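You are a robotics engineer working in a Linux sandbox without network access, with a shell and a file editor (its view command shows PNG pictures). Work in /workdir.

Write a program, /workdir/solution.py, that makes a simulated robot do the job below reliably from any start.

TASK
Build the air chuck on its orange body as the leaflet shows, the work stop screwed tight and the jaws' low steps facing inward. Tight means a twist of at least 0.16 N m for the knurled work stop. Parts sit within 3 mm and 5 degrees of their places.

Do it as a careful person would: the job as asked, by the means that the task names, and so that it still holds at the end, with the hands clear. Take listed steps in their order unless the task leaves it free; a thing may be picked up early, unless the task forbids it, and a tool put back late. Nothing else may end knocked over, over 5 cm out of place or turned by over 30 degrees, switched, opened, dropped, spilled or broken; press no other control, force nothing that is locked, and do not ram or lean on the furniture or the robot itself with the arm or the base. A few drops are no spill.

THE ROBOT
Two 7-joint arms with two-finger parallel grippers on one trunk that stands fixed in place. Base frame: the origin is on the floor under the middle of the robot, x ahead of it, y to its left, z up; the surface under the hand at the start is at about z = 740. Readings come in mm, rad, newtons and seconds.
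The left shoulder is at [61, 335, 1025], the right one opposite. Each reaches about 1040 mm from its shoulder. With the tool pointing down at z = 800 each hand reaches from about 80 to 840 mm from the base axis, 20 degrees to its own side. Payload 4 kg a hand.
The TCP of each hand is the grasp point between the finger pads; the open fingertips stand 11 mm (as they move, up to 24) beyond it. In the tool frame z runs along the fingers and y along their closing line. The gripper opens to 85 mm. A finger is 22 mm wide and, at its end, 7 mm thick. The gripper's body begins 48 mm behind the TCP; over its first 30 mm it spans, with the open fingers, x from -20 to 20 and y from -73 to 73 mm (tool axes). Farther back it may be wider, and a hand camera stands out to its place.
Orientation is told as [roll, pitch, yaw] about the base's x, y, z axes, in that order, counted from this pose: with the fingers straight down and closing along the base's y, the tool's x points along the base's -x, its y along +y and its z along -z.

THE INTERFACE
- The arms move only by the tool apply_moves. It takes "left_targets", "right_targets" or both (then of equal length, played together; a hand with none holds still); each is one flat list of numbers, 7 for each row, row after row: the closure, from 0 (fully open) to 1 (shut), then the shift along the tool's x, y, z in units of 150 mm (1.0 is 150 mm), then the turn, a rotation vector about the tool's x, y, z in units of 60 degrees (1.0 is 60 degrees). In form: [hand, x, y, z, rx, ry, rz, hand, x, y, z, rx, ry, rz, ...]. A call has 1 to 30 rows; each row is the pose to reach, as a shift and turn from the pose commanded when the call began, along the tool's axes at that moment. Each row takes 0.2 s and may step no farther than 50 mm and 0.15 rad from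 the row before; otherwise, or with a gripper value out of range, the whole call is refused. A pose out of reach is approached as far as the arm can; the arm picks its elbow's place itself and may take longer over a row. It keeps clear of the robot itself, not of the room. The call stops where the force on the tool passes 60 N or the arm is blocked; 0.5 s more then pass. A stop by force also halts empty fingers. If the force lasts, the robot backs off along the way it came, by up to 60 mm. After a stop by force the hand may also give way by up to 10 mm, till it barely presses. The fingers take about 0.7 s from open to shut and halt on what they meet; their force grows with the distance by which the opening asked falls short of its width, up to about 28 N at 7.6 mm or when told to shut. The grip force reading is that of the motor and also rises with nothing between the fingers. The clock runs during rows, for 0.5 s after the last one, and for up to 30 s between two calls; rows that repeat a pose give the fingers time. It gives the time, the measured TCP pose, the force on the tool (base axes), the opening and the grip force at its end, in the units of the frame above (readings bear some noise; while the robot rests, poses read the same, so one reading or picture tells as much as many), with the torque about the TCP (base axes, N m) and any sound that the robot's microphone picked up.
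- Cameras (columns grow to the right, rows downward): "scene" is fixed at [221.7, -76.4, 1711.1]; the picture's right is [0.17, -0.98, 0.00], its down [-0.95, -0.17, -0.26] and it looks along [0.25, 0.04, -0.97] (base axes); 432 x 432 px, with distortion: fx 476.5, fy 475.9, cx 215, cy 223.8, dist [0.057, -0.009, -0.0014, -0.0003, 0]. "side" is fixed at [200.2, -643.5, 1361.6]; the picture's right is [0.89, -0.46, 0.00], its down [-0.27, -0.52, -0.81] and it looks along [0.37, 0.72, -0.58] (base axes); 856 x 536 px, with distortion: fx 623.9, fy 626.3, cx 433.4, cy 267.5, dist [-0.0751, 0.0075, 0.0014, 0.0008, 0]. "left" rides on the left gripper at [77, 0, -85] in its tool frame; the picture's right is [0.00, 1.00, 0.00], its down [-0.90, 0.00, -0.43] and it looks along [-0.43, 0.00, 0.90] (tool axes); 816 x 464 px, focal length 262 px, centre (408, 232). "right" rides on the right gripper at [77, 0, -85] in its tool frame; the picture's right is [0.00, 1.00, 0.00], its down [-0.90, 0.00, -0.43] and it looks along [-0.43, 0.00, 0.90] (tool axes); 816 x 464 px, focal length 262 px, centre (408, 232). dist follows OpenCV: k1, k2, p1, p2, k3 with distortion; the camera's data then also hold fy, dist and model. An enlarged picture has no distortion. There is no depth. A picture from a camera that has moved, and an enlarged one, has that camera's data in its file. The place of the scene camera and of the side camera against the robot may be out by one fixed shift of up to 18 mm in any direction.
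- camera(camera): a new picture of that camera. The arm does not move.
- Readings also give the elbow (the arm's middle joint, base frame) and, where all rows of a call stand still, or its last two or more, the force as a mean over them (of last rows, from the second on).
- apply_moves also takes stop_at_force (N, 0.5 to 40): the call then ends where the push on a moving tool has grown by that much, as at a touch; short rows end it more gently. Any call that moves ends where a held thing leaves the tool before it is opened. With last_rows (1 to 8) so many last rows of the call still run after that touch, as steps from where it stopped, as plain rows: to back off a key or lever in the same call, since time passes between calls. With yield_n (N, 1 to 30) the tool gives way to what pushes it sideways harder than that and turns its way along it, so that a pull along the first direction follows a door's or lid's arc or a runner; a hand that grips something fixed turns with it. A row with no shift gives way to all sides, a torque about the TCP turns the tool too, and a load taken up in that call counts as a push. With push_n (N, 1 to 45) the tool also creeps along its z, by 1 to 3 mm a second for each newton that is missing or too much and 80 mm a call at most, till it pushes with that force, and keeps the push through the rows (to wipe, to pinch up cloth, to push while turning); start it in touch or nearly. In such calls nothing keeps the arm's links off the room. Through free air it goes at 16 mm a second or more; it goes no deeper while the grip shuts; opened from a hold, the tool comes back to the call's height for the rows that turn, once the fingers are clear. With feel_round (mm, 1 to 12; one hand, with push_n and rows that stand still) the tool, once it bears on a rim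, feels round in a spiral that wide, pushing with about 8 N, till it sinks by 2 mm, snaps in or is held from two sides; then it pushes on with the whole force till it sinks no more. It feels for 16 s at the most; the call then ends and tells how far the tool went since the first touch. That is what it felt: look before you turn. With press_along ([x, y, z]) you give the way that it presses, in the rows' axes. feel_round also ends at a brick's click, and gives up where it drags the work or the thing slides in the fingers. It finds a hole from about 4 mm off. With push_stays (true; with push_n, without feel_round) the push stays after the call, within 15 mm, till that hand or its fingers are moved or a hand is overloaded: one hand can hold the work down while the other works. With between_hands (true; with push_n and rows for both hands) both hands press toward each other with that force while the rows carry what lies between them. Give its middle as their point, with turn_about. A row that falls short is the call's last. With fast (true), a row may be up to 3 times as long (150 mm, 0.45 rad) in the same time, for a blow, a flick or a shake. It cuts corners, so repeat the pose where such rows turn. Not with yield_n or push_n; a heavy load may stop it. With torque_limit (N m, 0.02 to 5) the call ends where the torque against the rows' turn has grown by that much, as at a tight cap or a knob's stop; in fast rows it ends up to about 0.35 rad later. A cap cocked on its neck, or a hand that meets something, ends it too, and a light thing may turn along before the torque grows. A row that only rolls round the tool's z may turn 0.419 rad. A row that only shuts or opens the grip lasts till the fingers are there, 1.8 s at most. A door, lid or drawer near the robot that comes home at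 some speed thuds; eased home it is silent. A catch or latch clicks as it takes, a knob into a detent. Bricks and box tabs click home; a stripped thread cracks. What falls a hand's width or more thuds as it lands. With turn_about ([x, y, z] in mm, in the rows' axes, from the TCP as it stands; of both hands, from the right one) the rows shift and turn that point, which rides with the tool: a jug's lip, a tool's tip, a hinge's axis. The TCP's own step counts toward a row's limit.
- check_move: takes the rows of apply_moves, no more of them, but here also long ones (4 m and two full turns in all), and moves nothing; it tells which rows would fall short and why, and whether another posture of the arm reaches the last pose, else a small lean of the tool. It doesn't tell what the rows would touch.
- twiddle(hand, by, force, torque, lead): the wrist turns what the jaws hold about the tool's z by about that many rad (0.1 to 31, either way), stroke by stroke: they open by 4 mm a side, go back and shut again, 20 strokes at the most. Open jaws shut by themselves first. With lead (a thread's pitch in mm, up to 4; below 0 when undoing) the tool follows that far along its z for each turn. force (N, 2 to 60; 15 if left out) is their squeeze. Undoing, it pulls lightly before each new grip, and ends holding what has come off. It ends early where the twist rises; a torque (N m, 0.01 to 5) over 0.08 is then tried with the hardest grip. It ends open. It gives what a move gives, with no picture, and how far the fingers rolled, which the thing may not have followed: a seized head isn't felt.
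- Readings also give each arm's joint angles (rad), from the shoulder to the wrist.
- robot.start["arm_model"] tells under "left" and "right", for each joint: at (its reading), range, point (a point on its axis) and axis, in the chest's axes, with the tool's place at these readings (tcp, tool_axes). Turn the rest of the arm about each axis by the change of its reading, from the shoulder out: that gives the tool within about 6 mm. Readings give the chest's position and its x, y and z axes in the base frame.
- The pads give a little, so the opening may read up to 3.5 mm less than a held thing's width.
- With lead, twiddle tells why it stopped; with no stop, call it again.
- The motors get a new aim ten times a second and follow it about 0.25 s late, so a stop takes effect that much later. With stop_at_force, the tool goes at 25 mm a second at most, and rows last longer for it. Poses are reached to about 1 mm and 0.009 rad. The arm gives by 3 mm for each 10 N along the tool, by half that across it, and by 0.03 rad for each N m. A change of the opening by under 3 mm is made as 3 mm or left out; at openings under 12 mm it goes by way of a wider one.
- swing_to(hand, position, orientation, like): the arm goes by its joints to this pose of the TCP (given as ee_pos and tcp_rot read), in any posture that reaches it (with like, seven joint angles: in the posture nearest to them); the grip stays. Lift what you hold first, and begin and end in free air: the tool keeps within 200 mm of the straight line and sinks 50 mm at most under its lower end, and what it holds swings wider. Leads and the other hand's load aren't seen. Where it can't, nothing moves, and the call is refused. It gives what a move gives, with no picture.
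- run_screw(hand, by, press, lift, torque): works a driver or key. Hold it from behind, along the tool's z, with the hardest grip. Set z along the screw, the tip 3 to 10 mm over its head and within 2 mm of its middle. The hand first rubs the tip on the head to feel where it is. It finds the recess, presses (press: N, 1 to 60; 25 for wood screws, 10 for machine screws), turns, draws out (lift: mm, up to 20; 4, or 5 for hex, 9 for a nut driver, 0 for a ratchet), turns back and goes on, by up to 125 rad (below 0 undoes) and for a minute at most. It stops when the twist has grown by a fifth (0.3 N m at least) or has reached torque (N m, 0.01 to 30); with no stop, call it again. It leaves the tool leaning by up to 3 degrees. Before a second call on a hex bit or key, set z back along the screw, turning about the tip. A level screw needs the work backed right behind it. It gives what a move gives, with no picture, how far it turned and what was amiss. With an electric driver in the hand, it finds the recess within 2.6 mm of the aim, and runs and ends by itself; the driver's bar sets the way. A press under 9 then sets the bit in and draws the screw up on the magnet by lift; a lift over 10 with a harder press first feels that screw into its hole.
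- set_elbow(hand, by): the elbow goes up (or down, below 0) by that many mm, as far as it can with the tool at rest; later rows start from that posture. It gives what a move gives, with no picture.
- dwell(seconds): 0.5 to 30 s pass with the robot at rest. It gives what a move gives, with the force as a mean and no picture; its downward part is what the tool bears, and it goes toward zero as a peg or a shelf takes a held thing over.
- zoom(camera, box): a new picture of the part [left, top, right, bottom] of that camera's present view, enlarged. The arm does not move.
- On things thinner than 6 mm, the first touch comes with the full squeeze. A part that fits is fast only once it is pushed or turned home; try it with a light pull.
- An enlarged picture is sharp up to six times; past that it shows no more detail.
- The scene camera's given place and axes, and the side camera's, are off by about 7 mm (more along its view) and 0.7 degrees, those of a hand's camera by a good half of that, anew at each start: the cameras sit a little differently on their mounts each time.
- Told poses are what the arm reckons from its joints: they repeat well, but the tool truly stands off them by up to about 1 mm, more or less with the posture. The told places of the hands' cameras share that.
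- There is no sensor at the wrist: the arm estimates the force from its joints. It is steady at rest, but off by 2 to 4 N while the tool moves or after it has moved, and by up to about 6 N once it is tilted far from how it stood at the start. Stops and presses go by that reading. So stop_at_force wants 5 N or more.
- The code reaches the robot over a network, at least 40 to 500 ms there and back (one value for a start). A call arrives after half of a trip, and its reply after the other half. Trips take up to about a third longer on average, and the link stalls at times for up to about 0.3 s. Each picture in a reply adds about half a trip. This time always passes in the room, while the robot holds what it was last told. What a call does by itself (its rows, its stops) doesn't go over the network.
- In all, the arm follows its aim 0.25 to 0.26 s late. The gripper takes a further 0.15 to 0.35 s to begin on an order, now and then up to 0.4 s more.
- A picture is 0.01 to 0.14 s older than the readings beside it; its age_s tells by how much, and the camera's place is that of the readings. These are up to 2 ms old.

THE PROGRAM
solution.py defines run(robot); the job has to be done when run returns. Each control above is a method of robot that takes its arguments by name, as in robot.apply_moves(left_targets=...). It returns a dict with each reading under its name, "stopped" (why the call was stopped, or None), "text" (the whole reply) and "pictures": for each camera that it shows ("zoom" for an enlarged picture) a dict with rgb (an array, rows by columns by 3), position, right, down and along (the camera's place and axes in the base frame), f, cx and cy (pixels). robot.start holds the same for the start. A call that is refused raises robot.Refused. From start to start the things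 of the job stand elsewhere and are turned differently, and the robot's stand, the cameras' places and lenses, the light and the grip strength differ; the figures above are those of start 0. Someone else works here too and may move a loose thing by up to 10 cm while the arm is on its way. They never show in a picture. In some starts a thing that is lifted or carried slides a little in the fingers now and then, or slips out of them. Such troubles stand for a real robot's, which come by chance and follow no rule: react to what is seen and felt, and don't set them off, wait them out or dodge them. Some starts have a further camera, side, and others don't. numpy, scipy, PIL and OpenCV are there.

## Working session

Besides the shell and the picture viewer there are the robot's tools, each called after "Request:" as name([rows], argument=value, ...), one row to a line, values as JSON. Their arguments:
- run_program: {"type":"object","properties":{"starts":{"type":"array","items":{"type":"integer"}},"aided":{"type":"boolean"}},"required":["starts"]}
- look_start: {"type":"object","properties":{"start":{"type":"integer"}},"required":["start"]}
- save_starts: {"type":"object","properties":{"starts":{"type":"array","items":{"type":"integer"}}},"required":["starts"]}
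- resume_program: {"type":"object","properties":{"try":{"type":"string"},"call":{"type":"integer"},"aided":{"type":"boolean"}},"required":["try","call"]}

Start 0 reads:
clock: 0.0
left_ee_pos: [440.8, 132.2, 1072.4]
left_tcp_rot: [-0.002, -0.002, 0.002]
left_ft_force: [0.0, 0.0, 0.0]
left_moment: [0.0, 0.0, 0.0]
left_grip_width: 85.2
left_grip_force: 0.1
left_joint angles: [0.105, 0.33, -0.529, 1.422, 0.166, 1.431, 2.506]
left_elbow: [192.9, 321.8, 1424.0]
right_ee_pos: [480.9, -252.7, 1080.9]
right_tcp_rot: [0.0, -0.002, 0.002]
right_ft_force: [0.0, 0.0, 0.0]
right_moment: [0.0, 0.0, 0.0]
right_grip_width: 85.2
right_grip_force: 0.1
right_joint angles: [-0.532, 0.508, -1.185, 1.393, 0.468, 1.545, 2.527]
right_elbow: [227.1, -439.1, 1395.1]
chest position: [0.1, 0.2, 1025.0]
chest axes: [[1.0, 0.0004, 0.0], [-0.0004, 1.0, 0.0], [0.0, 0.0, 1.0]]
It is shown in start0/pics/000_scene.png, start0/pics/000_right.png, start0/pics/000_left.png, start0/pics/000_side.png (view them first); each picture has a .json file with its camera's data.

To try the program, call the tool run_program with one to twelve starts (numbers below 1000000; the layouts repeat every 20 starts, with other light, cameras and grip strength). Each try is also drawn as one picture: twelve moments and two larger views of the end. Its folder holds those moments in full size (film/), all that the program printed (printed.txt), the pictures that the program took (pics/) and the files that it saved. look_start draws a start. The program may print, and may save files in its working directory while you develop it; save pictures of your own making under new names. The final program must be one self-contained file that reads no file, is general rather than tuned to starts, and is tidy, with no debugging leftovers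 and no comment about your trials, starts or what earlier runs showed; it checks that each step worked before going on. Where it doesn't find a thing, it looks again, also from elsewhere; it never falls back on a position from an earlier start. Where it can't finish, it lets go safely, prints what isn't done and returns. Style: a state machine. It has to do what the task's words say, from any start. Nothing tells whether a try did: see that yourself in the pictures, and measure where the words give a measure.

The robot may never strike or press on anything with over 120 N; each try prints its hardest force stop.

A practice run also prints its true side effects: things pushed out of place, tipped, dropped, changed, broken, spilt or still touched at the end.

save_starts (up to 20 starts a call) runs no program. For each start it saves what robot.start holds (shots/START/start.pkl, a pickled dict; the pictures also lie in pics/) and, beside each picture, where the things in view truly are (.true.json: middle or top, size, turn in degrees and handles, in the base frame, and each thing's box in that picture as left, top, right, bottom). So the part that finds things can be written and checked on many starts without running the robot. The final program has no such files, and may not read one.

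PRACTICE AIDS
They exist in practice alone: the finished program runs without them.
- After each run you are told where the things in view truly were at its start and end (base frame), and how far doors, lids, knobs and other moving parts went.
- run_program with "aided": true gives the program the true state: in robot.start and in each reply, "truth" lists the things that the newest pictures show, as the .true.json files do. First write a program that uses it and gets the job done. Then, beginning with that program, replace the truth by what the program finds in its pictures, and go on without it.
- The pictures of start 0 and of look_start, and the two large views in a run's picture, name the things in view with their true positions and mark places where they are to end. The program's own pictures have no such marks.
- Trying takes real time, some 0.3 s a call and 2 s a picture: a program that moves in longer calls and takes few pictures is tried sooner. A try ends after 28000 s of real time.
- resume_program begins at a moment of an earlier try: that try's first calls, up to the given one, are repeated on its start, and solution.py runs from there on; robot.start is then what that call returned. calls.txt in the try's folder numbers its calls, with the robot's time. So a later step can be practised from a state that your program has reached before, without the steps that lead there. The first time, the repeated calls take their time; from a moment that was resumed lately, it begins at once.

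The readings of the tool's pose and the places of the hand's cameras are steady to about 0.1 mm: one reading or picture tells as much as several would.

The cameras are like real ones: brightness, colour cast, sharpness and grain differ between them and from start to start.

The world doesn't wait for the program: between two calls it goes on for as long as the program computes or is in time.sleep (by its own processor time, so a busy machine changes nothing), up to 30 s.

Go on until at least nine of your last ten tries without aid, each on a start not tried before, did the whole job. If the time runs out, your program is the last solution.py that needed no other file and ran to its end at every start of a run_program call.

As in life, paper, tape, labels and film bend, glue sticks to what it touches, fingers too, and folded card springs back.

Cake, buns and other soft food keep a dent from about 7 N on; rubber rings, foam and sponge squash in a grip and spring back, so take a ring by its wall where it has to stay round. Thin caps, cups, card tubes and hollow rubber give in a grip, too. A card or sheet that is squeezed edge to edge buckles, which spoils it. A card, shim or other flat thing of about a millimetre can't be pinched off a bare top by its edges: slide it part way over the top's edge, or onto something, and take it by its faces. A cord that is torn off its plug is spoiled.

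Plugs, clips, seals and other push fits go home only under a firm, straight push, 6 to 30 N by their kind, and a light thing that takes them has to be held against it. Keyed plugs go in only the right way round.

```bash
cd /workdir; ls -laR . | head -60; nproc; free -g; python3 -c "import cv2, numpy, scipy; print(cv2.__version__, numpy.__version__, scipy.__version__)"; pip list 2>/dev/null
```

```text
.:
total 16
drwxr-xr-x  4 agent agent 4096 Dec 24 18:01 .
drwxr-xr-x 22 root  root  4096 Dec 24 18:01 ..
drwxr-xr-x  2 agent agent 4096 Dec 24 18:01 pics
drwxr-xr-x  3 agent agent 4096 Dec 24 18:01 start0

./pics:
total 8
drwxr-xr-x 2 agent agent 4096 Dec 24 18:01 .
drwxr-xr-x 4 agent agent 4096 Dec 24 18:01 ..

./start0:
total 12
drwxr-xr-x 3 agent agent 4096 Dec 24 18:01 .
drwxr-xr-x 4 agent agent 4096 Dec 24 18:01 ..
drwxr-xr-x 2 agent agent 4096 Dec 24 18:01 pics

./start0/pics:
total 2004
drwxr-xr-x 2 agent agent   4096 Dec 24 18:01 .
drwxr-xr-x 3 agent agent   4096 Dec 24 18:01 ..
-rw-r--r-- 1 agent agent    195 Jan  1  1970 000_left.json
-rw-r--r-- 1 agent agent 565375 Jan  1  1970 000_left.png
-rw-r--r-- 1 agent agent    194 Jan  1  1970 000_right.json
-rw-r--r-- 1 agent agent 559723 Jan  1  1970 000_right.png
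-rw-r--r-- 1 agent agent    272 Jan  1  1970 000_scene.json
-rw-r--r-- 1 agent agent 292243 Jan  1  1970 000_scene.png
-rw-r--r-- 1 agent agent    273 Jan  1  1970 000_side.json
-rw-r--r-- 1 agent agent 598961 Jan  1  1970 000_side.png
2
               total        used        free      shared  buff/cache   available
Mem:               3           0           3           0           0           3
Swap:              0           0           0
4.12.0 2.3.5 1.16.1
```

View /workdir/start0/pics/000_scene.png

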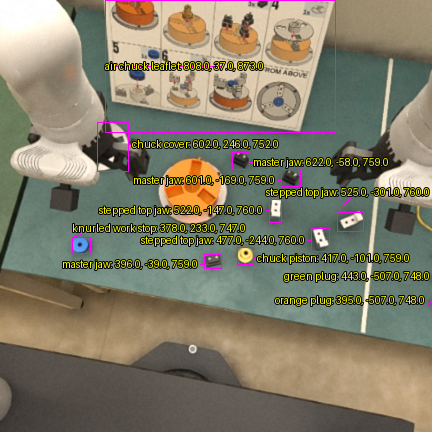

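View /workdir/start0/pics/000_right.png

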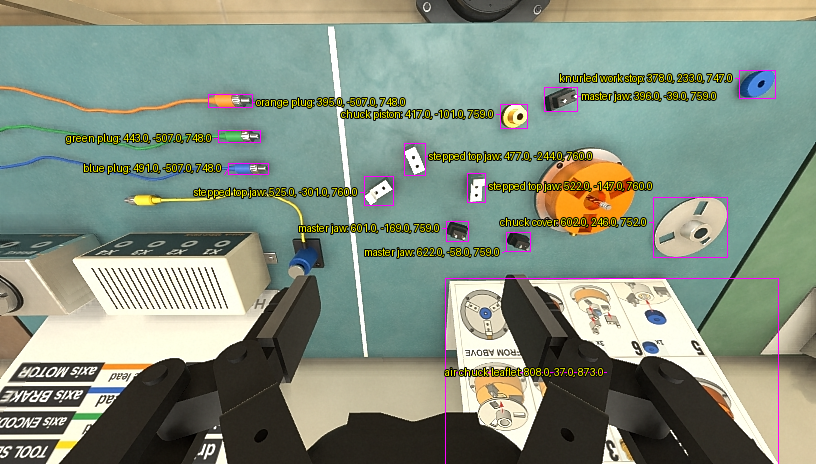

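View /workdir/start0/pics/000_left.png

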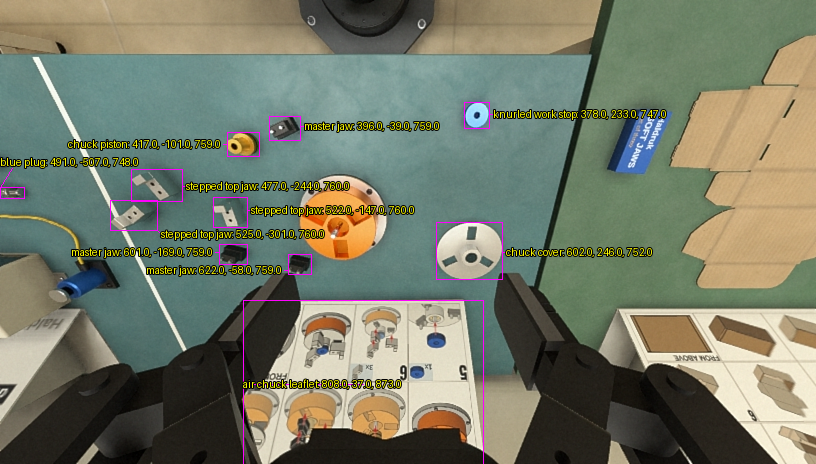

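View /workdir/start0/pics/000_side.png

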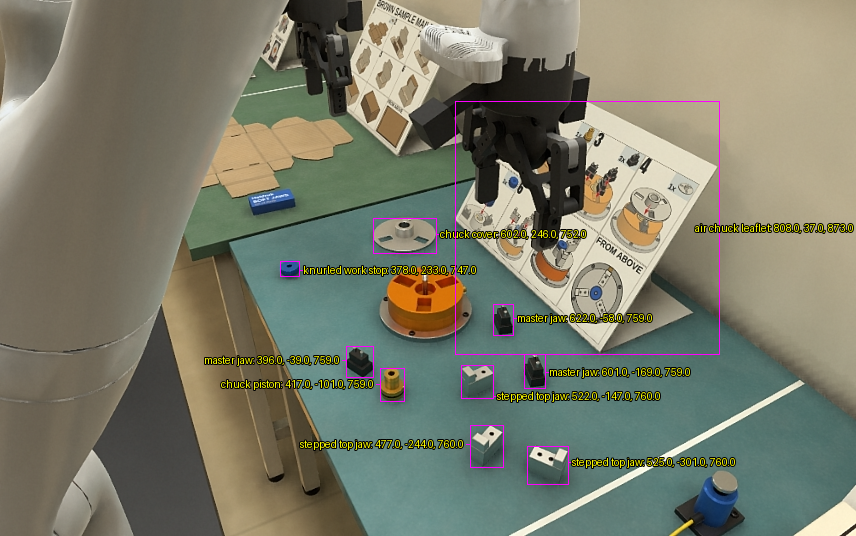

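Request:
save_starts(starts=[0,1,2,3,4,5,6,7,8,9,10,11,12,13,14,15,16,17,18,19])

```text
shots/0: start.pkl, pics/000_scene.true.json, pics/000_right.true.json, pics/000_left.true.json, pics/000_side.true.json
shots/1: start.pkl, pics/000_scene.true.json, pics/000_right.true.json, pics/000_left.true.json, pics/000_side.true.json
shots/2: start.pkl, pics/000_scene.true.json, pics/000_right.true.json, pics/000_left.true.json, pics/000_side.true.json
shots/3: start.pkl, pics/000_scene.true.json, pics/000_right.true.json, pics/000_left.true.json, pics/000_side.true.json
shots/4: start.pkl, pics/000_scene.true.json, pics/000_right.true.json, pics/000_left.true.json, pics/000_side.true.json
shots/5: start.pkl, pics/000_scene.true.json, pics/000_right.true.json, pics/000_left.true.json, pics/000_side.true.json
shots/6: start.pkl, pics/000_scene.true.json, pics/000_right.true.json, pics/000_left.true.json, pics/000_side.true.json
shots/7: start.pkl, pics/000_scene.true.json, pics/000_right.true.json, pics/000_left.true.json, pics/000_side.true.json
shots/8: start.pkl, pics/000_scene.true.json, pics/000_right.true.json, pics/000_left.true.json, pics/000_side.true.json
shots/9: start.pkl, pics/000_scene.true.json, pics/000_right.true.json, pics/000_left.true.json, pics/000_side.true.json
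shots/10: start.pkl, pics/000_scene.true.json, pics/000_right.true.json, pics/000_left.true.json, pics/000_side.true.json
shots/11: start.pkl, pics/000_scene.true.json, pics/000_right.true.json, pics/000_left.true.json, pics/000_side.true.json
shots/12: start.pkl, pics/000_scene.true.json, pics/000_right.true.json, pics/000_left.true.json, pics/000_side.true.json
shots/13: start.pkl, pics/000_scene.true.json, pics/000_right.true.json, pics/000_left.true.json, pics/000_side.true.json
shots/14: start.pkl, pics/000_scene.true.json, pics/000_right.true.json, pics/000_left.true.json, pics/000_side.true.json
shots/15: start.pkl, pics/000_scene.true.json, pics/000_right.true.json, pics/000_left.true.json, pics/000_side.true.json
shots/16: start.pkl, pics/000_scene.true.json, pics/000_right.true.json, pics/000_left.true.json, pics/000_side.true.json
shots/17: start.pkl, pics/000_scene.true.json, pics/000_right.true.json, pics/000_left.true.json, pics/000_side.true.json
shots/18: start.pkl, pics/000_scene.true.json, pics/000_right.true.json, pics/000_left.true.json, pics/000_side.true.json
shots/19: start.pkl, pics/000_scene.true.json, pics/000_right.true.json, pics/000_left.true.json, pics/000_side.true.json
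```

```bash
cd /workdir; cat start0/pics/*.json; ls -R shots | head -40
```

```text
{"position": [363.0, 132.0, 1157.6], "right": [-0.0005, 1.0, -0.0018], "down": [0.9021, 0.0012, 0.4315], "along": [0.4315, -0.0013, -0.9021], "f": 262.3, "cx": 408.0, "cy": 232.0, "age_s": 0.038}{"position": [403.9, -254.1, 1166.2], "right": [-0.001, 1.0, -0.0012], "down": [0.9021, 0.0014, 0.4315], "along": [0.4315, -0.0007, -0.9021], "f": 262.3, "cx": 408.0, "cy": 232.0, "age_s": 0.05}{"position": [221.7, -76.4, 1711.1], "right": [0.1726, -0.985, 0.0], "down": [-0.9521, -0.1668, -0.2564], "along": [0.2526, 0.0443, -0.9666], "f": 476.5, "cx": 215.0, "cy": 223.8, "fy": 475.9, "dist": [0.057, -0.009, -0.0014, -0.0003, 0], "model": "radial", "age_s": 0.02}{"position": [200.2, -643.5, 1361.6], "right": [0.8881, -0.4596, 0.0], "down": [-0.2665, -0.5151, -0.8146], "along": [0.3744, 0.7235, -0.58], "f": 623.9, "cx": 433.4, "cy": 267.5, "fy": 626.3, "dist": [-0.0751, 0.0075, 0.0014, 0.0008, 0], "model": "radial", "age_s": 0.042}shots:
0
1
10
11
12
13
14
15
16
17
18
19
2
3
4
5
6
7
8
9

shots/0:
pics
start.pkl

shots/0/pics:
000_left.json
000_left.png
000_left.true.json
000_right.json
000_right.png
000_right.true.json
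000_scene.json
000_scene.png
000_scene.true.json
000_side.json
000_side.png
000_side.true.json
```

```bash
cd /workdir; cat shots/0/pics/000_right.true.json; echo; python3 -c "
import pickle
d=pickle.load(open('shots/0/start.pkl','rb'))
for k,v in d.items():
    if k=='pictures':
        for c,p in v.items(): print(c,{a:(b if a!='rgb' else b.shape) for a,b in p.items()})
    else: print(k,':',v)
"
```

```text
{"time_s": 0.0, "things": [{"name": "chuck piston", "centre": [417.0, -101.0, 759.0], "size": [30.0, 30.0, 37.0], "yaw": -8.0, "tilt": 0, "foot_top_z": [740.0, 777.0], "box": [500, 104, 527, 128]}, {"name": "chuck cover", "centre": [602.0, 246.0, 752.0], "size": [115.0, 115.0, 24.0], "yaw": -31.0, "tilt": 0, "foot_top_z": [740.0, 764.0], "box": [653, 197, 727, 257]}, {"name": "master jaw", "centre": [601.0, -169.0, 759.0], "size": [31.0, 20.0, 38.0], "yaw": 72.0, "tilt": 0, "foot_top_z": [740.0, 778.0], "box": [446, 221, 468, 241]}, {"name": "stepped top jaw", "centre": [522.0, -147.0, 760.0], "size": [40.0, 18.0, 40.0], "yaw": -177.0, "tilt": 0, "foot_top_z": [740.0, 780.0], "box": [467, 173, 485, 202]}, {"name": "master jaw", "centre": [396.0, -39.0, 759.0], "size": [31.0, 20.0, 38.0], "yaw": 113.0, "tilt": 0, "foot_top_z": [740.0, 778.0], "box": [544, 87, 577, 111]}, {"name": "stepped top jaw", "centre": [477.0, -244.0, 760.0], "size": [40.0, 18.0, 40.0], "yaw": -156.0, "tilt": 0, "foot_top_z": [740.0, 780.0], "box": [404, 143, 425, 175]}, {"name": "master jaw", "centre": [622.0, -58.0, 759.0], "size": [31.0, 20.0, 38.0], "yaw": -107.0, "tilt": 0, "foot_top_z": [740.0, 778.0], "box": [506, 232, 530, 251]}, {"name": "stepped top jaw", "centre": [525.0, -301.0, 760.0], "size": [40.0, 18.0, 40.0], "yaw": -57.0, "tilt": 0, "foot_top_z": [740.0, 780.0], "box": [364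, 176, 393, 205]}, {"name": "knurled work stop", "centre": [378.0, 233.0, 747.0], "size": [31.0, 31.0, 14.0], "yaw": -164.0, "tilt": 0, "foot_top_z": [740.0, 754.0], "box": [739, 70, 775, 98]}, {"name": "blue plug", "centre": [491.0, -507.0, 748.0], "size": [17.0, 17.0, 57.0], "yaw": 0.0, "tilt": 90, "foot_top_z": [738.0, 759.0], "box": [228, 163, 268, 174]}, {"name": "green plug", "centre": [443.0, -507.0, 748.0], "size": [17.0, 17.0, 57.0], "yaw": 0.0, "tilt": 90, "foot_top_z": [738.0, 759.0], "box": [218, 130, 260, 142]}, {"name": "orange plug", "centre": [395.0, -507.0, 748.0], "size": [17.0, 17.0, 57.0], "yaw": 0.0, "tilt": 90, "foot_top_z": [738.0, 759.0], "box": [208, 94, 252, 107]}, {"name": "air chuck leaflet", "centre": [808.0, 37.0, 873.0], "size": [420.0, 193.0, 265.0], "yaw": -89.0, "tilt": 0, "foot_top_z": [740.0, 1005.0], "box": [445, 278, 778, 464]}]}
stopped : None
text : clock: 0.0
left_ee_pos: [440.8, 132.2, 1072.4]
left_tcp_rot: [-0.002, -0.002, 0.002]
left_ft_force: [0.0, 0.0, 0.0]
left_moment: [0.0, 0.0, 0.0]
left_grip_width: 85.2
left_grip_force: 0.1
left_joint angles: [0.105, 0.33, -0.529, 1.422, 0.166, 1.431, 2.506]
left_elbow: [192.9, 321.8, 1424.0]
right_ee_pos: [480.9, -252.7, 1080.9]
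right_tcp_rot: [0.0, -0.002, 0.002]
right_ft_force: [0.0, 0.0, 0.0]
right_moment: [0.0, 0.0, 0.0]
right_grip_width: 85.2
right_grip_force: 0.1
right_joint angles: [-0.532, 0.508, -1.185, 1.393, 0.468, 1.545, 2.527]
right_elbow: [227.1, -439.1, 1395.1]
chest position: [0.1, 0.2, 1025.0]
chest axes: [[1.0, 0.0004, 0.0], [-0.0004, 1.0, 0.0], [0.0, 0.0, 1.0]]
clock : 0.0
left_ee_pos : [440.8, 132.2, 1072.4]
left_tcp_rot : [-0.002, -0.002, 0.002]
left_ft_force : [0.0, 0.0, 0.0]
left_moment : [0.0, 0.0, 0.0]
left_grip_width : 85.2
left_grip_force : 0.1
left_joint angles : [0.105, 0.33, -0.529, 1.422, 0.166, 1.431, 2.506]
left_elbow : [192.9, 321.8, 1424.0]
right_ee_pos : [480.9, -252.7, 1080.9]
right_tcp_rot : [0.0, -0.002, 0.002]
right_ft_force : [0.0, 0.0, 0.0]
right_moment : [0.0, 0.0, 0.0]
right_grip_width : 85.2
right_grip_force : 0.1
right_joint angles : [-0.532, 0.508, -1.185, 1.393, 0.468, 1.545, 2.527]
right_elbow : [227.1, -439.1, 1395.1]
chest position : [0.1, 0.2, 1025.0]
chest axes : [[1.0, 0.0004, 0.0], [-0.0004, 1.0, 0.0], [0.0, 0.0, 1.0]]
scene {'position': array([ 221.7,  -76.4, 1711.1]), 'right': array([ 0.1726, -0.985 ,  0.    ]), 'down': array([-0.9521, -0.1668, -0.2564]), 'along': array([ 0.2526,  0.0443, -0.9666]), 'f': 476.5, 'cx': 215.0, 'cy': 223.8, 'fy': 475.9, 'dist': array([ 0.057 , -0.009 , -0.0014, -0.0003,  0.    ]), 'model': 'radial', 'age_s': 0.02, 'rgb': (432, 432, 3)}
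right {'position': array([ 403.9, -254.1, 1166.2]), 'right': array([-0.001 ,  1.    , -0.0012]), 'down': array([0.9021, 0.0014, 0.4315]), 'along': array([ 4.315e-01, -7.000e-04, -9.021e-01]), 'f': 262.3, 'cx': 408.0, 'cy': 232.0, 'age_s': 0.05, 'rgb': (464, 816, 3)}
left {'position': array([ 363. ,  132. , 1157.6]), 'right': array([-5.0e-04,  1.0e+00, -1.8e-03]), 'down': array([0.9021, 0.0012, 0.4315]), 'along': array([ 0.4315, -0.0013, -0.9021]), 'f': 262.3, 'cx': 408.0, 'cy': 232.0, 'age_s': 0.038, 'rgb': (464, 816, 3)}
side {'position': array([ 200.2, -643.5, 1361.6]), 'right': array([ 0.8881, -0.4596,  0.    ]), 'down': array([-0.2665, -0.5151, -0.8146]), 'along': array([ 0.3744,  0.7235, -0.58  ]), 'f': 623.9, 'cx': 433.4, 'cy': 267.5, 'fy': 626.3, 'dist': array([-0.0751,  0.0075,  0.0014,  0.0008,  0.    ]), 'model': 'radial', 'age_s': 0.042, 'rgb': (536, 856, 3)}
arm_model : {'left': {'at': [0.10524, 0.32952, -0.52953, 1.42297, 0.16598, 1.43134, 2.50594], 'range': [[-3.05433, 3.05433], [-2.19911, 2.19911], [-3.05433, 3.05433], [0.03491, 2.53073], [-3.05433, 3.05433], [-2.04204, 2.04204], [-3.05433, 3.05433]], 'point': [[60.0, 330.0, -128.4], [60.6, 335.3, 0.0], [128.9, 334.5, 199.1], [193.0, 322.2, 399.2], [355.8, 194.8, 371.7], [440.2, 132.5, 357.2], [440.4, 132.2, 189.7]], 'axis': [[0.0, 0.0, -1.0], [0.105, 0.9945, 0.0], [0.3217, -0.034, 0.9462], [0.5659, 0.8081, -0.1634], [0.7982, -0.5866, -0.1368], [0.5922, 0.8058, 0.0002], [0.0019, -0.0012, -1.0]], 'slides': [False, False, False, False, False, False, False], 'tcp': [440.7, 132.0, 47.7], 'tool_axes': [[-1.0, -0.0018, -0.0019], [-0.0018, 1.0, -0.0012], [0.0019, -0.0012, -1.0]]}, 'right': {'at': [-0.53285, 0.50737, -1.1849, 1.39312, 0.46845, 1.54374, 2.52776], 'range': [[-3.05433, 3.05433], [-2.19911, 2.19911],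 [-3.05433, 3.05433], [0.03491, 2.53073], [-3.05433, 3.05433], [-2.04204, 2.04204], [-3.05433, 3.05433]], 'point': [[60.0, -330.0, -128.4], [57.3, -334.6, 0.0], [142.1, -392.1, 183.9], [226.9, -439.3, 370.6], [393.8, -314.3, 368.2], [480.1, -252.9, 365.5], [480.4, -252.8, 198.0]], 'axis': [[0.0, 0.0, 1.0], [0.508, 0.8614, 0.0], [-0.4186, 0.2468, -0.874], [-0.5063, 0.7355, 0.4502], [-0.8161, -0.5774, 0.0254], [-0.5776, 0.8163, -0.0013], [-0.002, 0.0001, 1.0]], 'slides': [False, False, False, False, False, False, False], 'tcp': [480.7, -252.8, 56.0], 'tool_axes': [[-1.0, -0.002, -0.002], [-0.002, 1.0, -0.0001], [0.002, -0.0001, -1.0]]}}
```

```bash
cd /workdir; python3 -c "
import json,glob,os
for s in range(20):
    T={}
    for f in glob.glob(f'shots/{s}/pics/*.true.json'):
        j=json.load(open(f))
        L=j if isinstance(j,list) else j.get('things',j)
        for t in L:
            T[(t['name'],tuple(t.get('middle',t.get('top'))))]=t
    print(s, sorted(set(k[0] for k in T)))
"
```

```text
Traceback (most recent call last):
  File "<string>", line 9, in <module>
    T[(t['name'],tuple(t.get('middle',t.get('top'))))]=t
                 ~~~~~^^^^^^^^^^^^^^^^^^^^^^^^^^^^^^
TypeError: 'NoneType' object is not iterable
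```

```bash
cd /workdir; python3 -c "
import json,glob,os
for s in range(20):
    T={}
    for f in glob.glob(f'shots/{s}/pics/*.true.json'):
        j=json.load(open(f))
        for t in j['things']:
            T[(t['name'],tuple(t['centre']))]=t
    print('==',s)
    oth=[]
    for k in sorted(T):
        t=T[k]
        if any(w in k[0] for w in ['chuck','jaw','stop']):
            print('   ',k[0],t['centre'],t['size'],t['yaw'],t['tilt'],t['foot_top_z'])
        else: oth.append((k[0],t['centre']))
    print('    other',oth)
"
```

```text
== 0
    air chuck leaflet [808.0, 37.0, 873.0] [420.0, 193.0, 265.0] -89.0 0 [740.0, 1005.0]
    chuck cover [602.0, 246.0, 752.0] [115.0, 115.0, 24.0] -31.0 0 [740.0, 764.0]
    chuck piston [417.0, -101.0, 759.0] [30.0, 30.0, 37.0] -8.0 0 [740.0, 777.0]
    knurled work stop [378.0, 233.0, 747.0] [31.0, 31.0, 14.0] -164.0 0 [740.0, 754.0]
    master jaw [396.0, -39.0, 759.0] [31.0, 20.0, 38.0] 113.0 0 [740.0, 778.0]
    master jaw [601.0, -169.0, 759.0] [31.0, 20.0, 38.0] 72.0 0 [740.0, 778.0]
    master jaw [622.0, -58.0, 759.0] [31.0, 20.0, 38.0] -107.0 0 [740.0, 778.0]
    stepped top jaw [477.0, -244.0, 760.0] [40.0, 18.0, 40.0] -156.0 0 [740.0, 780.0]
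    stepped top jaw [522.0, -147.0, 760.0] [40.0, 18.0, 40.0] -177.0 0 [740.0, 780.0]
    stepped top jaw [525.0, -301.0, 760.0] [40.0, 18.0, 40.0] -57.0 0 [740.0, 780.0]
    other [('blue plug', [491.0, -507.0, 748.0]), ('green plug', [443.0, -507.0, 748.0]), ('orange plug', [395.0, -507.0, 748.0])]
== 1
    air chuck leaflet [813.0, 41.0, 873.0] [420.0, 193.0, 265.0] -91.0 0 [740.0, 1005.0]
    chuck cover [473.0, 228.0, 752.0] [115.0, 115.0, 24.0] 17.0 0 [740.0, 764.0]
    chuck piston [412.0, 97.0, 759.0] [30.0, 30.0, 37.0] 13.0 0 [740.0, 777.0]
    knurled work stop [362.0, 234.0, 747.0] [31.0, 31.0, 14.0] 84.0 0 [740.0, 754.0]
    master jaw [412.0, 11.0, 759.0] [31.0, 20.0, 38.0] 65.0 0 [740.0, 778.0]
    master jaw [534.0, -249.0, 759.0] [31.0, 20.0, 38.0] 98.0 0 [740.0, 778.0]
    master jaw [656.0, 127.0, 759.0] [31.0, 20.0, 38.0] 38.0 0 [740.0, 778.0]
    soft jaw pack [415.0, 472.0, 750.0] [85.0, 45.0, 20.0] -4.0 0 [740.0, 760.0]
    stepped top jaw [357.0, 49.0, 760.0] [40.0, 18.0, 40.0] -35.0 0 [740.0, 780.0]
    stepped top jaw [411.0, -96.0, 760.0] [40.0, 18.0, 40.0] -131.0 0 [740.0, 780.0]
    stepped top jaw [487.0, -128.0, 760.0] [40.0, 18.0, 40.0] 161.0 0 [740.0, 780.0]
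    other [('brown sample mailer right inner wall', [400.0, 571.0, 741.0])]
== 2
    chuck cover [626.0, 219.0, 752.0] [115.0, 115.0, 24.0] 154.0 0 [740.0, 764.0]
    chuck piston [435.0, 238.0, 759.0] [30.0, 30.0, 37.0] -9.0 0 [740.0, 777.0]
    knurled work stop [431.0, 86.0, 747.0] [31.0, 31.0, 14.0] 97.0 0 [740.0, 754.0]
    master jaw [469.0, 30.0, 759.0] [31.0, 20.0, 38.0] -53.0 0 [740.0, 778.0]
    master jaw [491.0, -71.0, 759.0] [31.0, 20.0, 38.0] 157.0 0 [740.0, 778.0]
    master jaw [506.0, -120.0, 759.0] [31.0, 20.0, 38.0] -96.0 0 [740.0, 778.0]
    soft jaw pack [465.0, 422.0, 750.0] [85.0, 45.0, 20.0] -4.0 0 [740.0, 760.0]
    stepped top jaw [545.0, -185.0, 760.0] [40.0, 18.0, 40.0] 161.0 0 [740.0, 780.0]
    stepped top jaw [589.0, -347.0, 760.0] [40.0, 18.0, 40.0] 8.0 0 [740.0, 780.0]
    stepped top jaw [700.0, -61.0, 760.0] [40.0, 18.0, 40.0] -164.0 0 [740.0, 780.0]
    other [('brown sample mailer right inner wall', [450.0, 521.0, 741.0]), ('brown sample mailer right outer wall', [450.0, 588.0, 741.0]), ('brown sample mailer right wall top', [450.0, 554.0, 741.0])]
== 3
    air chuck leaflet [760.0, 101.0, 873.0] [420.0, 193.0, 265.0] -88.0 0 [740.0, 1005.0]
    chuck cover [578.0, 261.0, 752.0] [115.0, 115.0, 24.0] -179.0 0 [740.0, 764.0]
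    chuck piston [594.0, 118.0, 759.0] [30.0, 30.0, 37.0] -41.0 0 [740.0, 777.0]
    knurled work stop [431.0, 252.0, 747.0] [31.0, 31.0, 14.0] -61.0 0 [740.0, 754.0]
    master jaw [416.0, -116.0, 759.0] [31.0, 20.0, 38.0] 98.0 0 [740.0, 778.0]
    master jaw [434.0, -334.0, 759.0] [31.0, 20.0, 38.0] -26.0 0 [740.0, 778.0]
    master jaw [527.0, -219.0, 759.0] [31.0, 20.0, 38.0] -157.0 0 [740.0, 778.0]
    stepped top jaw [397.0, -30.0, 760.0] [40.0, 18.0, 40.0] 155.0 0 [740.0, 780.0]
    stepped top jaw [520.0, -123.0, 760.0] [40.0, 18.0, 40.0] -53.0 0 [740.0, 780.0]
    stepped top jaw [583.0, -77.0, 760.0] [40.0, 18.0, 40.0] 24.0 0 [740.0, 780.0]
    other [('blue plug', [491.0, -507.0, 748.0]), ('green plug', [443.0, -507.0, 748.0]), ('orange plug', [395.0, -507.0, 748.0])]
== 4
    air chuck leaflet [749.0, 40.0, 873.0] [420.0, 193.0, 265.0] -86.0 0 [740.0, 1005.0]
    chuck cover [425.0, 200.0, 752.0] [115.0, 115.0, 24.0] -88.0 0 [740.0, 764.0]
    chuck piston [513.0, -138.0, 759.0] [30.0, 30.0, 37.0] 179.0 0 [740.0, 777.0]
    knurled work stop [560.0, 149.0, 747.0] [31.0, 31.0, 14.0] 96.0 0 [740.0, 754.0]
    master jaw [309.0, -195.0, 759.0] [31.0, 20.0, 38.0] -133.0 0 [740.0, 778.0]
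    master jaw [531.0, -189.0, 759.0] [31.0, 20.0, 38.0] -74.0 0 [740.0, 778.0]
    master jaw [591.0, -77.0, 759.0] [31.0, 20.0, 38.0] -22.0 0 [740.0, 778.0]
    stepped top jaw [355.0, 24.0, 760.0] [40.0, 18.0, 40.0] 33.0 0 [740.0, 780.0]
    stepped top jaw [452.0, -90.0, 760.0] [40.0, 18.0, 40.0] 53.0 0 [740.0, 780.0]
    stepped top jaw [571.0, -297.0, 760.0] [40.0, 18.0, 40.0] 89.0 0 [740.0, 780.0]
    other [('blue plug', [441.0, -507.0, 748.0]), ('green plug', [393.0, -507.0, 748.0]), ('orange plug', [345.0, -507.0, 748.0])]
== 5
    chuck cover [643.0, 46.0, 752.0] [115.0, 115.0, 24.0] 88.0 0 [740.0, 764.0]
    chuck piston [534.0, 118.0, 759.0] [30.0, 30.0, 37.0] 116.0 0 [740.0, 777.0]
    knurled work stop [508.0, -196.0, 747.0] [31.0, 31.0, 14.0] -110.0 0 [740.0, 754.0]
    master jaw [408.0, -73.0, 759.0] [31.0, 20.0, 38.0] 160.0 0 [740.0, 778.0]
    master jaw [543.0, -345.0, 759.0] [31.0, 20.0, 38.0] -49.0 0 [740.0, 778.0]
    master jaw [605.0, -222.0, 759.0] [31.0, 20.0, 38.0] -121.0 0 [740.0, 778.0]
    soft jaw pack [465.0, 322.0, 750.0] [85.0, 45.0, 20.0] -4.0 0 [740.0, 760.0]
    stepped top jaw [450.0, -263.0, 760.0] [40.0, 18.0, 40.0] 7.0 0 [740.0, 780.0]
    stepped top jaw [518.0, -434.0, 760.0] [40.0, 18.0, 40.0] 56.0 0 [740.0, 780.0]
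    stepped top jaw [564.0, -280.0, 760.0] [40.0, 18.0, 40.0] -64.0 0 [740.0, 780.0]
    other [('blue plug', [541.0, -657.0, 748.0]), ('green plug', [493.0, -657.0, 748.0]), ('orange plug', [445.0, -657.0, 748.0])]
== 6
    chuck cover [565.0, 134.0, 752.0] [115.0, 115.0, 24.0] 82.0 0 [740.0, 764.0]
    chuck piston [441.0, 141.0, 759.0] [30.0, 30.0, 37.0] -16.0 0 [740.0, 777.0]
    knurled work stop [517.0, -176.0, 747.0] [31.0, 31.0, 14.0] 147.0 0 [740.0, 754.0]
    master jaw [505.0, -430.0, 759.0] [31.0, 20.0, 38.0] 145.0 0 [740.0, 778.0]
    master jaw [525.0, 36.0, 759.0] [31.0, 20.0, 38.0] -174.0 0 [740.0, 778.0]
    master jaw [701.0, -71.0, 759.0] [31.0, 20.0, 38.0] 14.0 0 [740.0, 778.0]
    soft jaw pack [465.0, 372.0, 750.0] [85.0, 45.0, 20.0] -4.0 0 [740.0, 760.0]
    stepped top jaw [402.0, 79.0, 760.0] [40.0, 18.0, 40.0] -105.0 0 [740.0, 780.0]
    stepped top jaw [661.0, 17.0, 760.0] [40.0, 18.0, 40.0] 134.0 0 [740.0, 780.0]
    stepped top jaw [697.0, -241.0, 760.0] [40.0, 18.0, 40.0] -52.0 0 [740.0, 780.0]
    other [('blue plug', [541.0, -607.0, 748.0]), ('green plug', [493.0, -607.0, 748.0]), ('orange plug', [445.0, -607.0, 748.0])]
== 7
    air chuck leaflet [788.0, -57.0, 873.0] [420.0, 193.0, 265.0] -88.0 0 [740.0, 1005.0]
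    chuck cover [502.0, 187.0, 752.0] [115.0, 115.0, 24.0] 107.0 0 [740.0, 764.0]
    chuck piston [470.0, 311.0, 759.0] [30.0, 30.0, 37.0] -66.0 0 [740.0, 777.0]
    knurled work stop [375.0, 313.0, 747.0] [31.0, 31.0, 14.0] -37.0 0 [740.0, 754.0]
    master jaw [391.0, -148.0, 759.0] [31.0, 20.0, 38.0] -48.0 0 [740.0, 778.0]
    master jaw [450.0, -282.0, 759.0] [31.0, 20.0, 38.0] 155.0 0 [740.0, 778.0]
    master jaw [474.0, -113.0, 759.0] [31.0, 20.0, 38.0] 174.0 0 [740.0, 778.0]
    soft jaw pack [415.0, 472.0, 750.0] [85.0, 45.0, 20.0] -4.0 0 [740.0, 760.0]
    stepped top jaw [389.0, 99.0, 760.0] [40.0, 18.0, 40.0] 168.0 0 [740.0, 780.0]
    stepped top jaw [537.0, -269.0, 760.0] [40.0, 18.0, 40.0] 62.0 0 [740.0, 780.0]
    stepped top jaw [548.0, -94.0, 760.0] [40.0, 18.0, 40.0] 117.0 0 [740.0, 780.0]
    other [('brown sample mailer right inner wall', [400.0, 571.0, 741.0])]
== 8
    air chuck leaflet [767.0, 155.0, 873.0] [420.0, 193.0, 265.0] -89.0 0 [740.0, 1005.0]
    chuck cover [462.0, 236.0, 752.0] [115.0, 115.0, 24.0] 179.0 0 [740.0, 764.0]
    chuck piston [322.0, 330.0, 759.0] [30.0, 30.0, 37.0] -122.0 0 [740.0, 777.0]
    knurled work stop [562.0, 315.0, 747.0] [31.0, 31.0, 14.0] 134.0 0 [740.0, 754.0]
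    master jaw [299.0, -236.0, 759.0] [31.0, 20.0, 38.0] 142.0 0 [740.0, 778.0]
    master jaw [495.0, -115.0, 759.0] [31.0, 20.0, 38.0] 48.0 0 [740.0, 778.0]
    master jaw [583.0, 200.0, 759.0] [31.0, 20.0, 38.0] -148.0 0 [740.0, 778.0]
    soft jaw pack [365.0, 522.0, 750.0] [85.0, 45.0, 20.0] -4.0 0 [740.0, 760.0]
    stepped top jaw [403.0, -119.0, 760.0] [40.0, 18.0, 40.0] 127.0 0 [740.0, 780.0]
    stepped top jaw [527.0, -49.0, 760.0] [40.0, 18.0, 40.0] 71.0 0 [740.0, 780.0]
    stepped top jaw [618.0, 74.0, 760.0] [40.0, 18.0, 40.0] 75.0 0 [740.0, 780.0]
    other []
== 9
    chuck cover [574.0, 103.0, 752.0] [115.0, 115.0, 24.0] 127.0 0 [740.0, 764.0]
    chuck piston [398.0, -126.0, 759.0] [30.0, 30.0, 37.0] -173.0 0 [740.0, 777.0]
    knurled work stop [392.0, 144.0, 747.0] [31.0, 31.0, 14.0] -46.0 0 [740.0, 754.0]
    master jaw [457.0, -390.0, 759.0] [31.0, 20.0, 38.0] -172.0 0 [740.0, 778.0]
    master jaw [653.0, -123.0, 759.0] [31.0, 20.0, 38.0] -162.0 0 [740.0, 778.0]
    master jaw [684.0, -222.0, 759.0] [31.0, 20.0, 38.0] 97.0 0 [740.0, 778.0]
    stepped top jaw [374.0, -304.0, 760.0] [40.0, 18.0, 40.0] 23.0 0 [740.0, 780.0]
    stepped top jaw [526.0, -365.0, 760.0] [40.0, 18.0, 40.0] -59.0 0 [740.0, 780.0]
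    stepped top jaw [662.0, -50.0, 760.0] [40.0, 18.0, 40.0] 52.0 0 [740.0, 780.0]
    other [('blue plug', [491.0, -608.0, 748.0]), ('green plug', [443.0, -608.0, 748.0]), ('orange plug', [395.0, -608.0, 748.0])]
== 10
    chuck cover [629.0, 199.0, 752.0] [115.0, 115.0, 24.0] 98.0 0 [740.0, 764.0]
    chuck piston [425.0, 141.0, 759.0] [30.0, 30.0, 37.0] -162.0 0 [740.0, 777.0]
    knurled work stop [349.0, 126.0, 747.0] [31.0, 31.0, 14.0] -36.0 0 [740.0, 754.0]
    master jaw [456.0, -129.0, 759.0] [31.0, 20.0, 38.0] -15.0 0 [740.0, 778.0]
    master jaw [475.0, -62.0, 759.0] [31.0, 20.0, 38.0] -63.0 0 [740.0, 778.0]
    master jaw [635.0, -149.0, 759.0] [31.0, 20.0, 38.0] 19.0 0 [740.0, 778.0]
    stepped top jaw [353.0, -64.0, 760.0] [40.0, 18.0, 40.0] -37.0 0 [740.0, 780.0]
    stepped top jaw [396.0, 25.0, 760.0] [40.0, 18.0, 40.0] -60.0 0 [740.0, 780.0]
    stepped top jaw [583.0, -51.0, 760.0] [40.0, 18.0, 40.0] 50.0 0 [740.0, 780.0]
    other []
== 11
    chuck cover [442.0, 142.0, 752.0] [115.0, 115.0, 24.0] -159.0 0 [740.0, 764.0]
    chuck piston [638.0, -84.0, 759.0] [30.0, 30.0, 37.0] 38.0 0 [740.0, 777.0]
    knurled work stop [452.0, -24.0, 747.0] [31.0, 31.0, 14.0] -178.0 0 [740.0, 754.0]
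    master jaw [491.0, -85.0, 759.0] [31.0, 20.0, 38.0] 34.0 0 [740.0, 778.0]
    master jaw [554.0, 165.0, 759.0] [31.0, 20.0, 38.0] 171.0 0 [740.0, 778.0]
    master jaw [674.0, -318.0, 759.0] [31.0, 20.0, 38.0] 178.0 0 [740.0, 778.0]
    stepped top jaw [412.0, -128.0, 760.0] [40.0, 18.0, 40.0] 146.0 0 [740.0, 780.0]
    stepped top jaw [555.0, -230.0, 760.0] [40.0, 18.0, 40.0] -164.0 0 [740.0, 780.0]
    stepped top jaw [707.0, 173.0, 760.0] [40.0, 18.0, 40.0] -93.0 0 [740.0, 780.0]
    other []
== 12
    chuck cover [452.0, 157.0, 752.0] [115.0, 115.0, 24.0] -118.0 0 [740.0, 764.0]
    chuck piston [657.0, -134.0, 759.0] [30.0, 30.0, 37.0] 133.0 0 [740.0, 777.0]
    knurled work stop [610.0, 166.0, 747.0] [31.0, 31.0, 14.0] 12.0 0 [740.0, 754.0]
    master jaw [360.0, -93.0, 759.0] [31.0, 20.0, 38.0] 111.0 0 [740.0, 778.0]
    master jaw [418.0, -68.0, 759.0] [31.0, 20.0, 38.0] 96.0 0 [740.0, 778.0]
    master jaw [664.0, -333.0, 759.0] [31.0, 20.0, 38.0] 52.0 0 [740.0, 778.0]
    soft jaw pack [415.0, 422.0, 750.0] [85.0, 45.0, 20.0] -4.0 0 [740.0, 760.0]
    stepped top jaw [369.0, -203.0, 760.0] [40.0, 18.0, 40.0] 96.0 0 [740.0, 780.0]
    stepped top jaw [442.0, -221.0, 760.0] [40.0, 18.0, 40.0] -36.0 0 [740.0, 780.0]
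    stepped top jaw [605.0, -152.0, 760.0] [40.0, 18.0, 40.0] 74.0 0 [740.0, 780.0]
    other [('blue plug', [491.0, -557.0, 748.0]), ('green plug', [443.0, -557.0, 748.0]), ('orange plug', [395.0, -557.0, 748.0])]
== 13
    air chuck leaflet [836.0, -23.0, 873.0] [420.0, 193.0, 265.0] -90.0 0 [740.0, 1005.0]
    chuck cover [448.0, -4.0, 752.0] [115.0, 115.0, 24.0] -76.0 0 [740.0, 764.0]
    chuck piston [414.0, 139.0, 759.0] [30.0, 30.0, 37.0] -10.0 0 [740.0, 777.0]
    knurled work stop [590.0, 229.0, 747.0] [31.0, 31.0, 14.0] 125.0 0 [740.0, 754.0]
    master jaw [632.0, 118.0, 759.0] [31.0, 20.0, 38.0] 81.0 0 [740.0, 778.0]
    master jaw [666.0, -125.0, 759.0] [31.0, 20.0, 38.0] -52.0 0 [740.0, 778.0]
    master jaw [725.0, -306.0, 759.0] [31.0, 20.0, 38.0] -138.0 0 [740.0, 778.0]
    soft jaw pack [465.0, 422.0, 750.0] [85.0, 45.0, 20.0] -4.0 0 [740.0, 760.0]
    stepped top jaw [588.0, -158.0, 760.0] [40.0, 18.0, 40.0] -59.0 0 [740.0, 780.0]
    stepped top jaw [592.0, -235.0, 760.0] [40.0, 18.0, 40.0] 7.0 0 [740.0, 780.0]
    stepped top jaw [705.0, -222.0, 760.0] [40.0, 18.0, 40.0] 115.0 0 [740.0, 780.0]
    other []
== 14
    chuck cover [530.0, 313.0, 752.0] [115.0, 115.0, 24.0] 171.0 0 [740.0, 764.0]
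    chuck piston [430.0, 238.0, 759.0] [30.0, 30.0, 37.0] 167.0 0 [740.0, 777.0]
    knurled work stop [667.0, 31.0, 747.0] [31.0, 31.0, 14.0] 3.0 0 [740.0, 754.0]
    master jaw [461.0, -159.0, 759.0] [31.0, 20.0, 38.0] -74.0 0 [740.0, 778.0]
    master jaw [543.0, -109.0, 759.0] [31.0, 20.0, 38.0] 94.0 0 [740.0, 778.0]
    master jaw [614.0, -109.0, 759.0] [31.0, 20.0, 38.0] -49.0 0 [740.0, 778.0]
    stepped top jaw [397.0, -35.0, 760.0] [40.0, 18.0, 40.0] -114.0 0 [740.0, 780.0]
    stepped top jaw [473.0, 167.0, 760.0] [40.0, 18.0, 40.0] 82.0 0 [740.0, 780.0]
    stepped top jaw [634.0, -36.0, 760.0] [40.0, 18.0, 40.0] -103.0 0 [740.0, 780.0]
    other [('blue plug', [491.0, -458.0, 748.0]), ('green plug', [443.0, -458.0, 748.0]), ('orange plug', [395.0, -458.0, 748.0])]
== 15
    air chuck leaflet [804.0, -20.0, 873.0] [420.0, 193.0, 265.0] -90.0 0 [740.0, 1005.0]
    chuck cover [598.0, 98.0, 752.0] [115.0, 115.0, 24.0] -142.0 0 [740.0, 764.0]
    chuck piston [410.0, 45.0, 759.0] [30.0, 30.0, 37.0] -78.0 0 [740.0, 777.0]
    knurled work stop [473.0, -222.0, 747.0] [31.0, 31.0, 14.0] 19.0 0 [740.0, 754.0]
    master jaw [477.0, 88.0, 759.0] [31.0, 20.0, 38.0] 116.0 0 [740.0, 778.0]
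    master jaw [517.0, -104.0, 759.0] [31.0, 20.0, 38.0] -174.0 0 [740.0, 778.0]
    master jaw [602.0, -140.0, 759.0] [31.0, 20.0, 38.0] 94.0 0 [740.0, 778.0]
    soft jaw pack [415.0, 422.0, 750.0] [85.0, 45.0, 20.0] -4.0 0 [740.0, 760.0]
    stepped top jaw [455.0, -129.0, 760.0] [40.0, 18.0, 40.0] -31.0 0 [740.0, 780.0]
    stepped top jaw [620.0, -315.0, 760.0] [40.0, 18.0, 40.0] 35.0 0 [740.0, 780.0]
    stepped top jaw [643.0, -191.0, 760.0] [40.0, 18.0, 40.0] 1.0 0 [740.0, 780.0]
    other [('blue plug', [491.0, -557.0, 748.0]), ('green plug', [443.0, -557.0, 748.0]), ('orange plug', [395.0, -557.0, 748.0])]
== 16
    air chuck leaflet [810.0, 40.0, 873.0] [420.0, 193.0, 265.0] -92.0 0 [740.0, 1005.0]
    chuck cover [623.0, 293.0, 752.0] [115.0, 115.0, 24.0] -2.0 0 [740.0, 764.0]
    chuck piston [416.0, 71.0, 759.0] [30.0, 30.0, 37.0] -74.0 0 [740.0, 777.0]
    knurled work stop [419.0, 306.0, 747.0] [31.0, 31.0, 14.0] 176.0 0 [740.0, 754.0]
    master jaw [446.0, -99.0, 759.0] [31.0, 20.0, 38.0] 93.0 0 [740.0, 778.0]
    master jaw [650.0, -48.0, 759.0] [31.0, 20.0, 38.0] 167.0 0 [740.0, 778.0]
    master jaw [670.0, 33.0, 759.0] [31.0, 20.0, 38.0] 91.0 0 [740.0, 778.0]
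    soft jaw pack [415.0, 522.0, 750.0] [85.0, 45.0, 20.0] -4.0 0 [740.0, 760.0]
    stepped top jaw [573.0, -51.0, 760.0] [40.0, 18.0, 40.0] 21.0 0 [740.0, 780.0]
    stepped top jaw [586.0, -203.0, 760.0] [40.0, 18.0, 40.0] 179.0 0 [740.0, 780.0]
    stepped top jaw [684.0, -211.0, 760.0] [40.0, 18.0, 40.0] 64.0 0 [740.0, 780.0]
    other [('blue plug', [491.0, -457.0, 748.0]), ('green plug', [443.0, -457.0, 748.0]), ('orange plug', [395.0, -457.0, 748.0])]
== 17
    air chuck leaflet [787.0, 109.0, 873.0] [420.0, 193.0, 265.0] -89.0 0 [740.0, 1005.0]
    chuck cover [565.0, 195.0, 752.0] [115.0, 115.0, 24.0] -7.0 0 [740.0, 764.0]
    chuck piston [414.0, 261.0, 759.0] [30.0, 30.0, 37.0] -48.0 0 [740.0, 777.0]
    knurled work stop [398.0, 115.0, 747.0] [31.0, 31.0, 14.0] -119.0 0 [740.0, 754.0]
    master jaw [443.0, -84.0, 759.0] [31.0, 20.0, 38.0] 28.0 0 [740.0, 778.0]
    master jaw [502.0, -217.0, 759.0] [31.0, 20.0, 38.0] -139.0 0 [740.0, 778.0]
    master jaw [650.0, -118.0, 759.0] [31.0, 20.0, 38.0] -153.0 0 [740.0, 778.0]
    soft jaw pack [415.0, 472.0, 750.0] [85.0, 45.0, 20.0] -4.0 0 [740.0, 760.0]
    stepped top jaw [387.0, 5.0, 760.0] [40.0, 18.0, 40.0] 169.0 0 [740.0, 780.0]
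    stepped top jaw [432.0, -190.0, 760.0] [40.0, 18.0, 40.0] 170.0 0 [740.0, 780.0]
    stepped top jaw [554.0, -109.0, 760.0] [40.0, 18.0, 40.0] 0.0 0 [740.0, 780.0]
    other [('blue plug', [491.0, -508.0, 748.0]), ('green plug', [443.0, -508.0, 748.0]), ('orange plug', [395.0, -508.0, 748.0])]
== 18
    chuck cover [581.0, 115.0, 752.0] [115.0, 115.0, 24.0] 114.0 0 [740.0, 764.0]
    chuck piston [329.0, 30.0, 759.0] [30.0, 30.0, 37.0] -105.0 0 [740.0, 777.0]
    knurled work stop [365.0, 170.0, 747.0] [31.0, 31.0, 14.0] -27.0 0 [740.0, 754.0]
    master jaw [359.0, -33.0, 759.0] [31.0, 20.0, 38.0] 164.0 0 [740.0, 778.0]
    master jaw [516.0, -235.0, 759.0] [31.0, 20.0, 38.0] 116.0 0 [740.0, 778.0]
    master jaw [657.0, -146.0, 759.0] [31.0, 20.0, 38.0] 166.0 0 [740.0, 778.0]
    soft jaw pack [415.0, 372.0, 750.0] [85.0, 45.0, 20.0] -4.0 0 [740.0, 760.0]
    stepped top jaw [435.0, -182.0, 760.0] [40.0, 18.0, 40.0] 174.0 0 [740.0, 780.0]
    stepped top jaw [491.0, -337.0, 760.0] [40.0, 18.0, 40.0] -115.0 0 [740.0, 780.0]
    stepped top jaw [581.0, -354.0, 760.0] [40.0, 18.0, 40.0] -103.0 0 [740.0, 780.0]
    other []
== 19
    chuck cover [657.0, 246.0, 752.0] [115.0, 115.0, 24.0] -34.0 0 [740.0, 764.0]
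    chuck piston [505.0, 11.0, 759.0] [30.0, 30.0, 37.0] 18.0 0 [740.0, 777.0]
    knurled work stop [497.0, 246.0, 747.0] [31.0, 31.0, 14.0] -91.0 0 [740.0, 754.0]
    master jaw [507.0, -182.0, 759.0] [31.0, 20.0, 38.0] 101.0 0 [740.0, 778.0]
    master jaw [651.0, -283.0, 759.0] [31.0, 20.0, 38.0] 84.0 0 [740.0, 778.0]
    master jaw [765.0, -140.0, 759.0] [31.0, 20.0, 38.0] -121.0 0 [740.0, 778.0]
    stepped top jaw [451.0, -133.0, 760.0] [40.0, 18.0, 40.0] 104.0 0 [740.0, 780.0]
    stepped top jaw [602.0, -80.0, 760.0] [40.0, 18.0, 40.0] 40.0 0 [740.0, 780.0]
    stepped top jaw [730.0, -64.0, 760.0] [40.0, 18.0, 40.0] -110.0 0 [740.0, 780.0]
    other [('blue plug', [591.0, -508.0, 748.0]), ('green plug', [543.0, -508.0, 748.0]), ('orange plug', [495.0, -508.0, 748.0])]
```

```bash
cd /workdir; mkdir -p tmp; python3 -c "
import cv2,numpy as np
for part,rng in enumerate([range(0,10),range(10,20)]):
    ims=[cv2.imread(f'shots/{s}/pics/000_scene.png') for s in rng]
    ims=[cv2.resize(i,(400,400),interpolation=cv2.INTER_AREA) for i in ims]
    for i,s in zip(ims,rng): cv2.putText(i,str(s),(5,390),0,1,(0,0,255),2)
    cv2.imwrite(f'tmp/scenes{part}.png',np.vstack([np.hstack(ims[:5]),np.hstack(ims[5:])]))
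print([cv2.imread(f'shots/{s}/pics/000_scene.png').shape for s in range(20)])
print([cv2.imread(f'shots/{s}/pics/000_left.png').shape for s in range(20)])
"
```

```text
[(432, 432, 3), (432, 432, 3), (432, 432, 3), (432, 432, 3), (432, 432, 3), (432, 432, 3), (432, 432, 3), (432, 432, 3), (432, 432, 3), (432, 432, 3), (432, 432, 3), (432, 432, 3), (432, 432, 3), (432, 432, 3), (432, 432, 3), (432, 432, 3), (432, 432, 3), (432, 432, 3), (432, 432, 3), (432, 432, 3)]
[(464, 816, 3), (464, 816, 3), (464, 816, 3), (464, 816, 3), (464, 816, 3), (464, 816, 3), (464, 816, 3), (464, 816, 3), (464, 816, 3), (464, 816, 3), (464, 816, 3), (464, 816, 3), (464, 816, 3), (464, 816, 3), (464, 816, 3), (464, 816, 3), (464, 816, 3), (464, 816, 3), (464, 816, 3), (464, 816, 3)]
```

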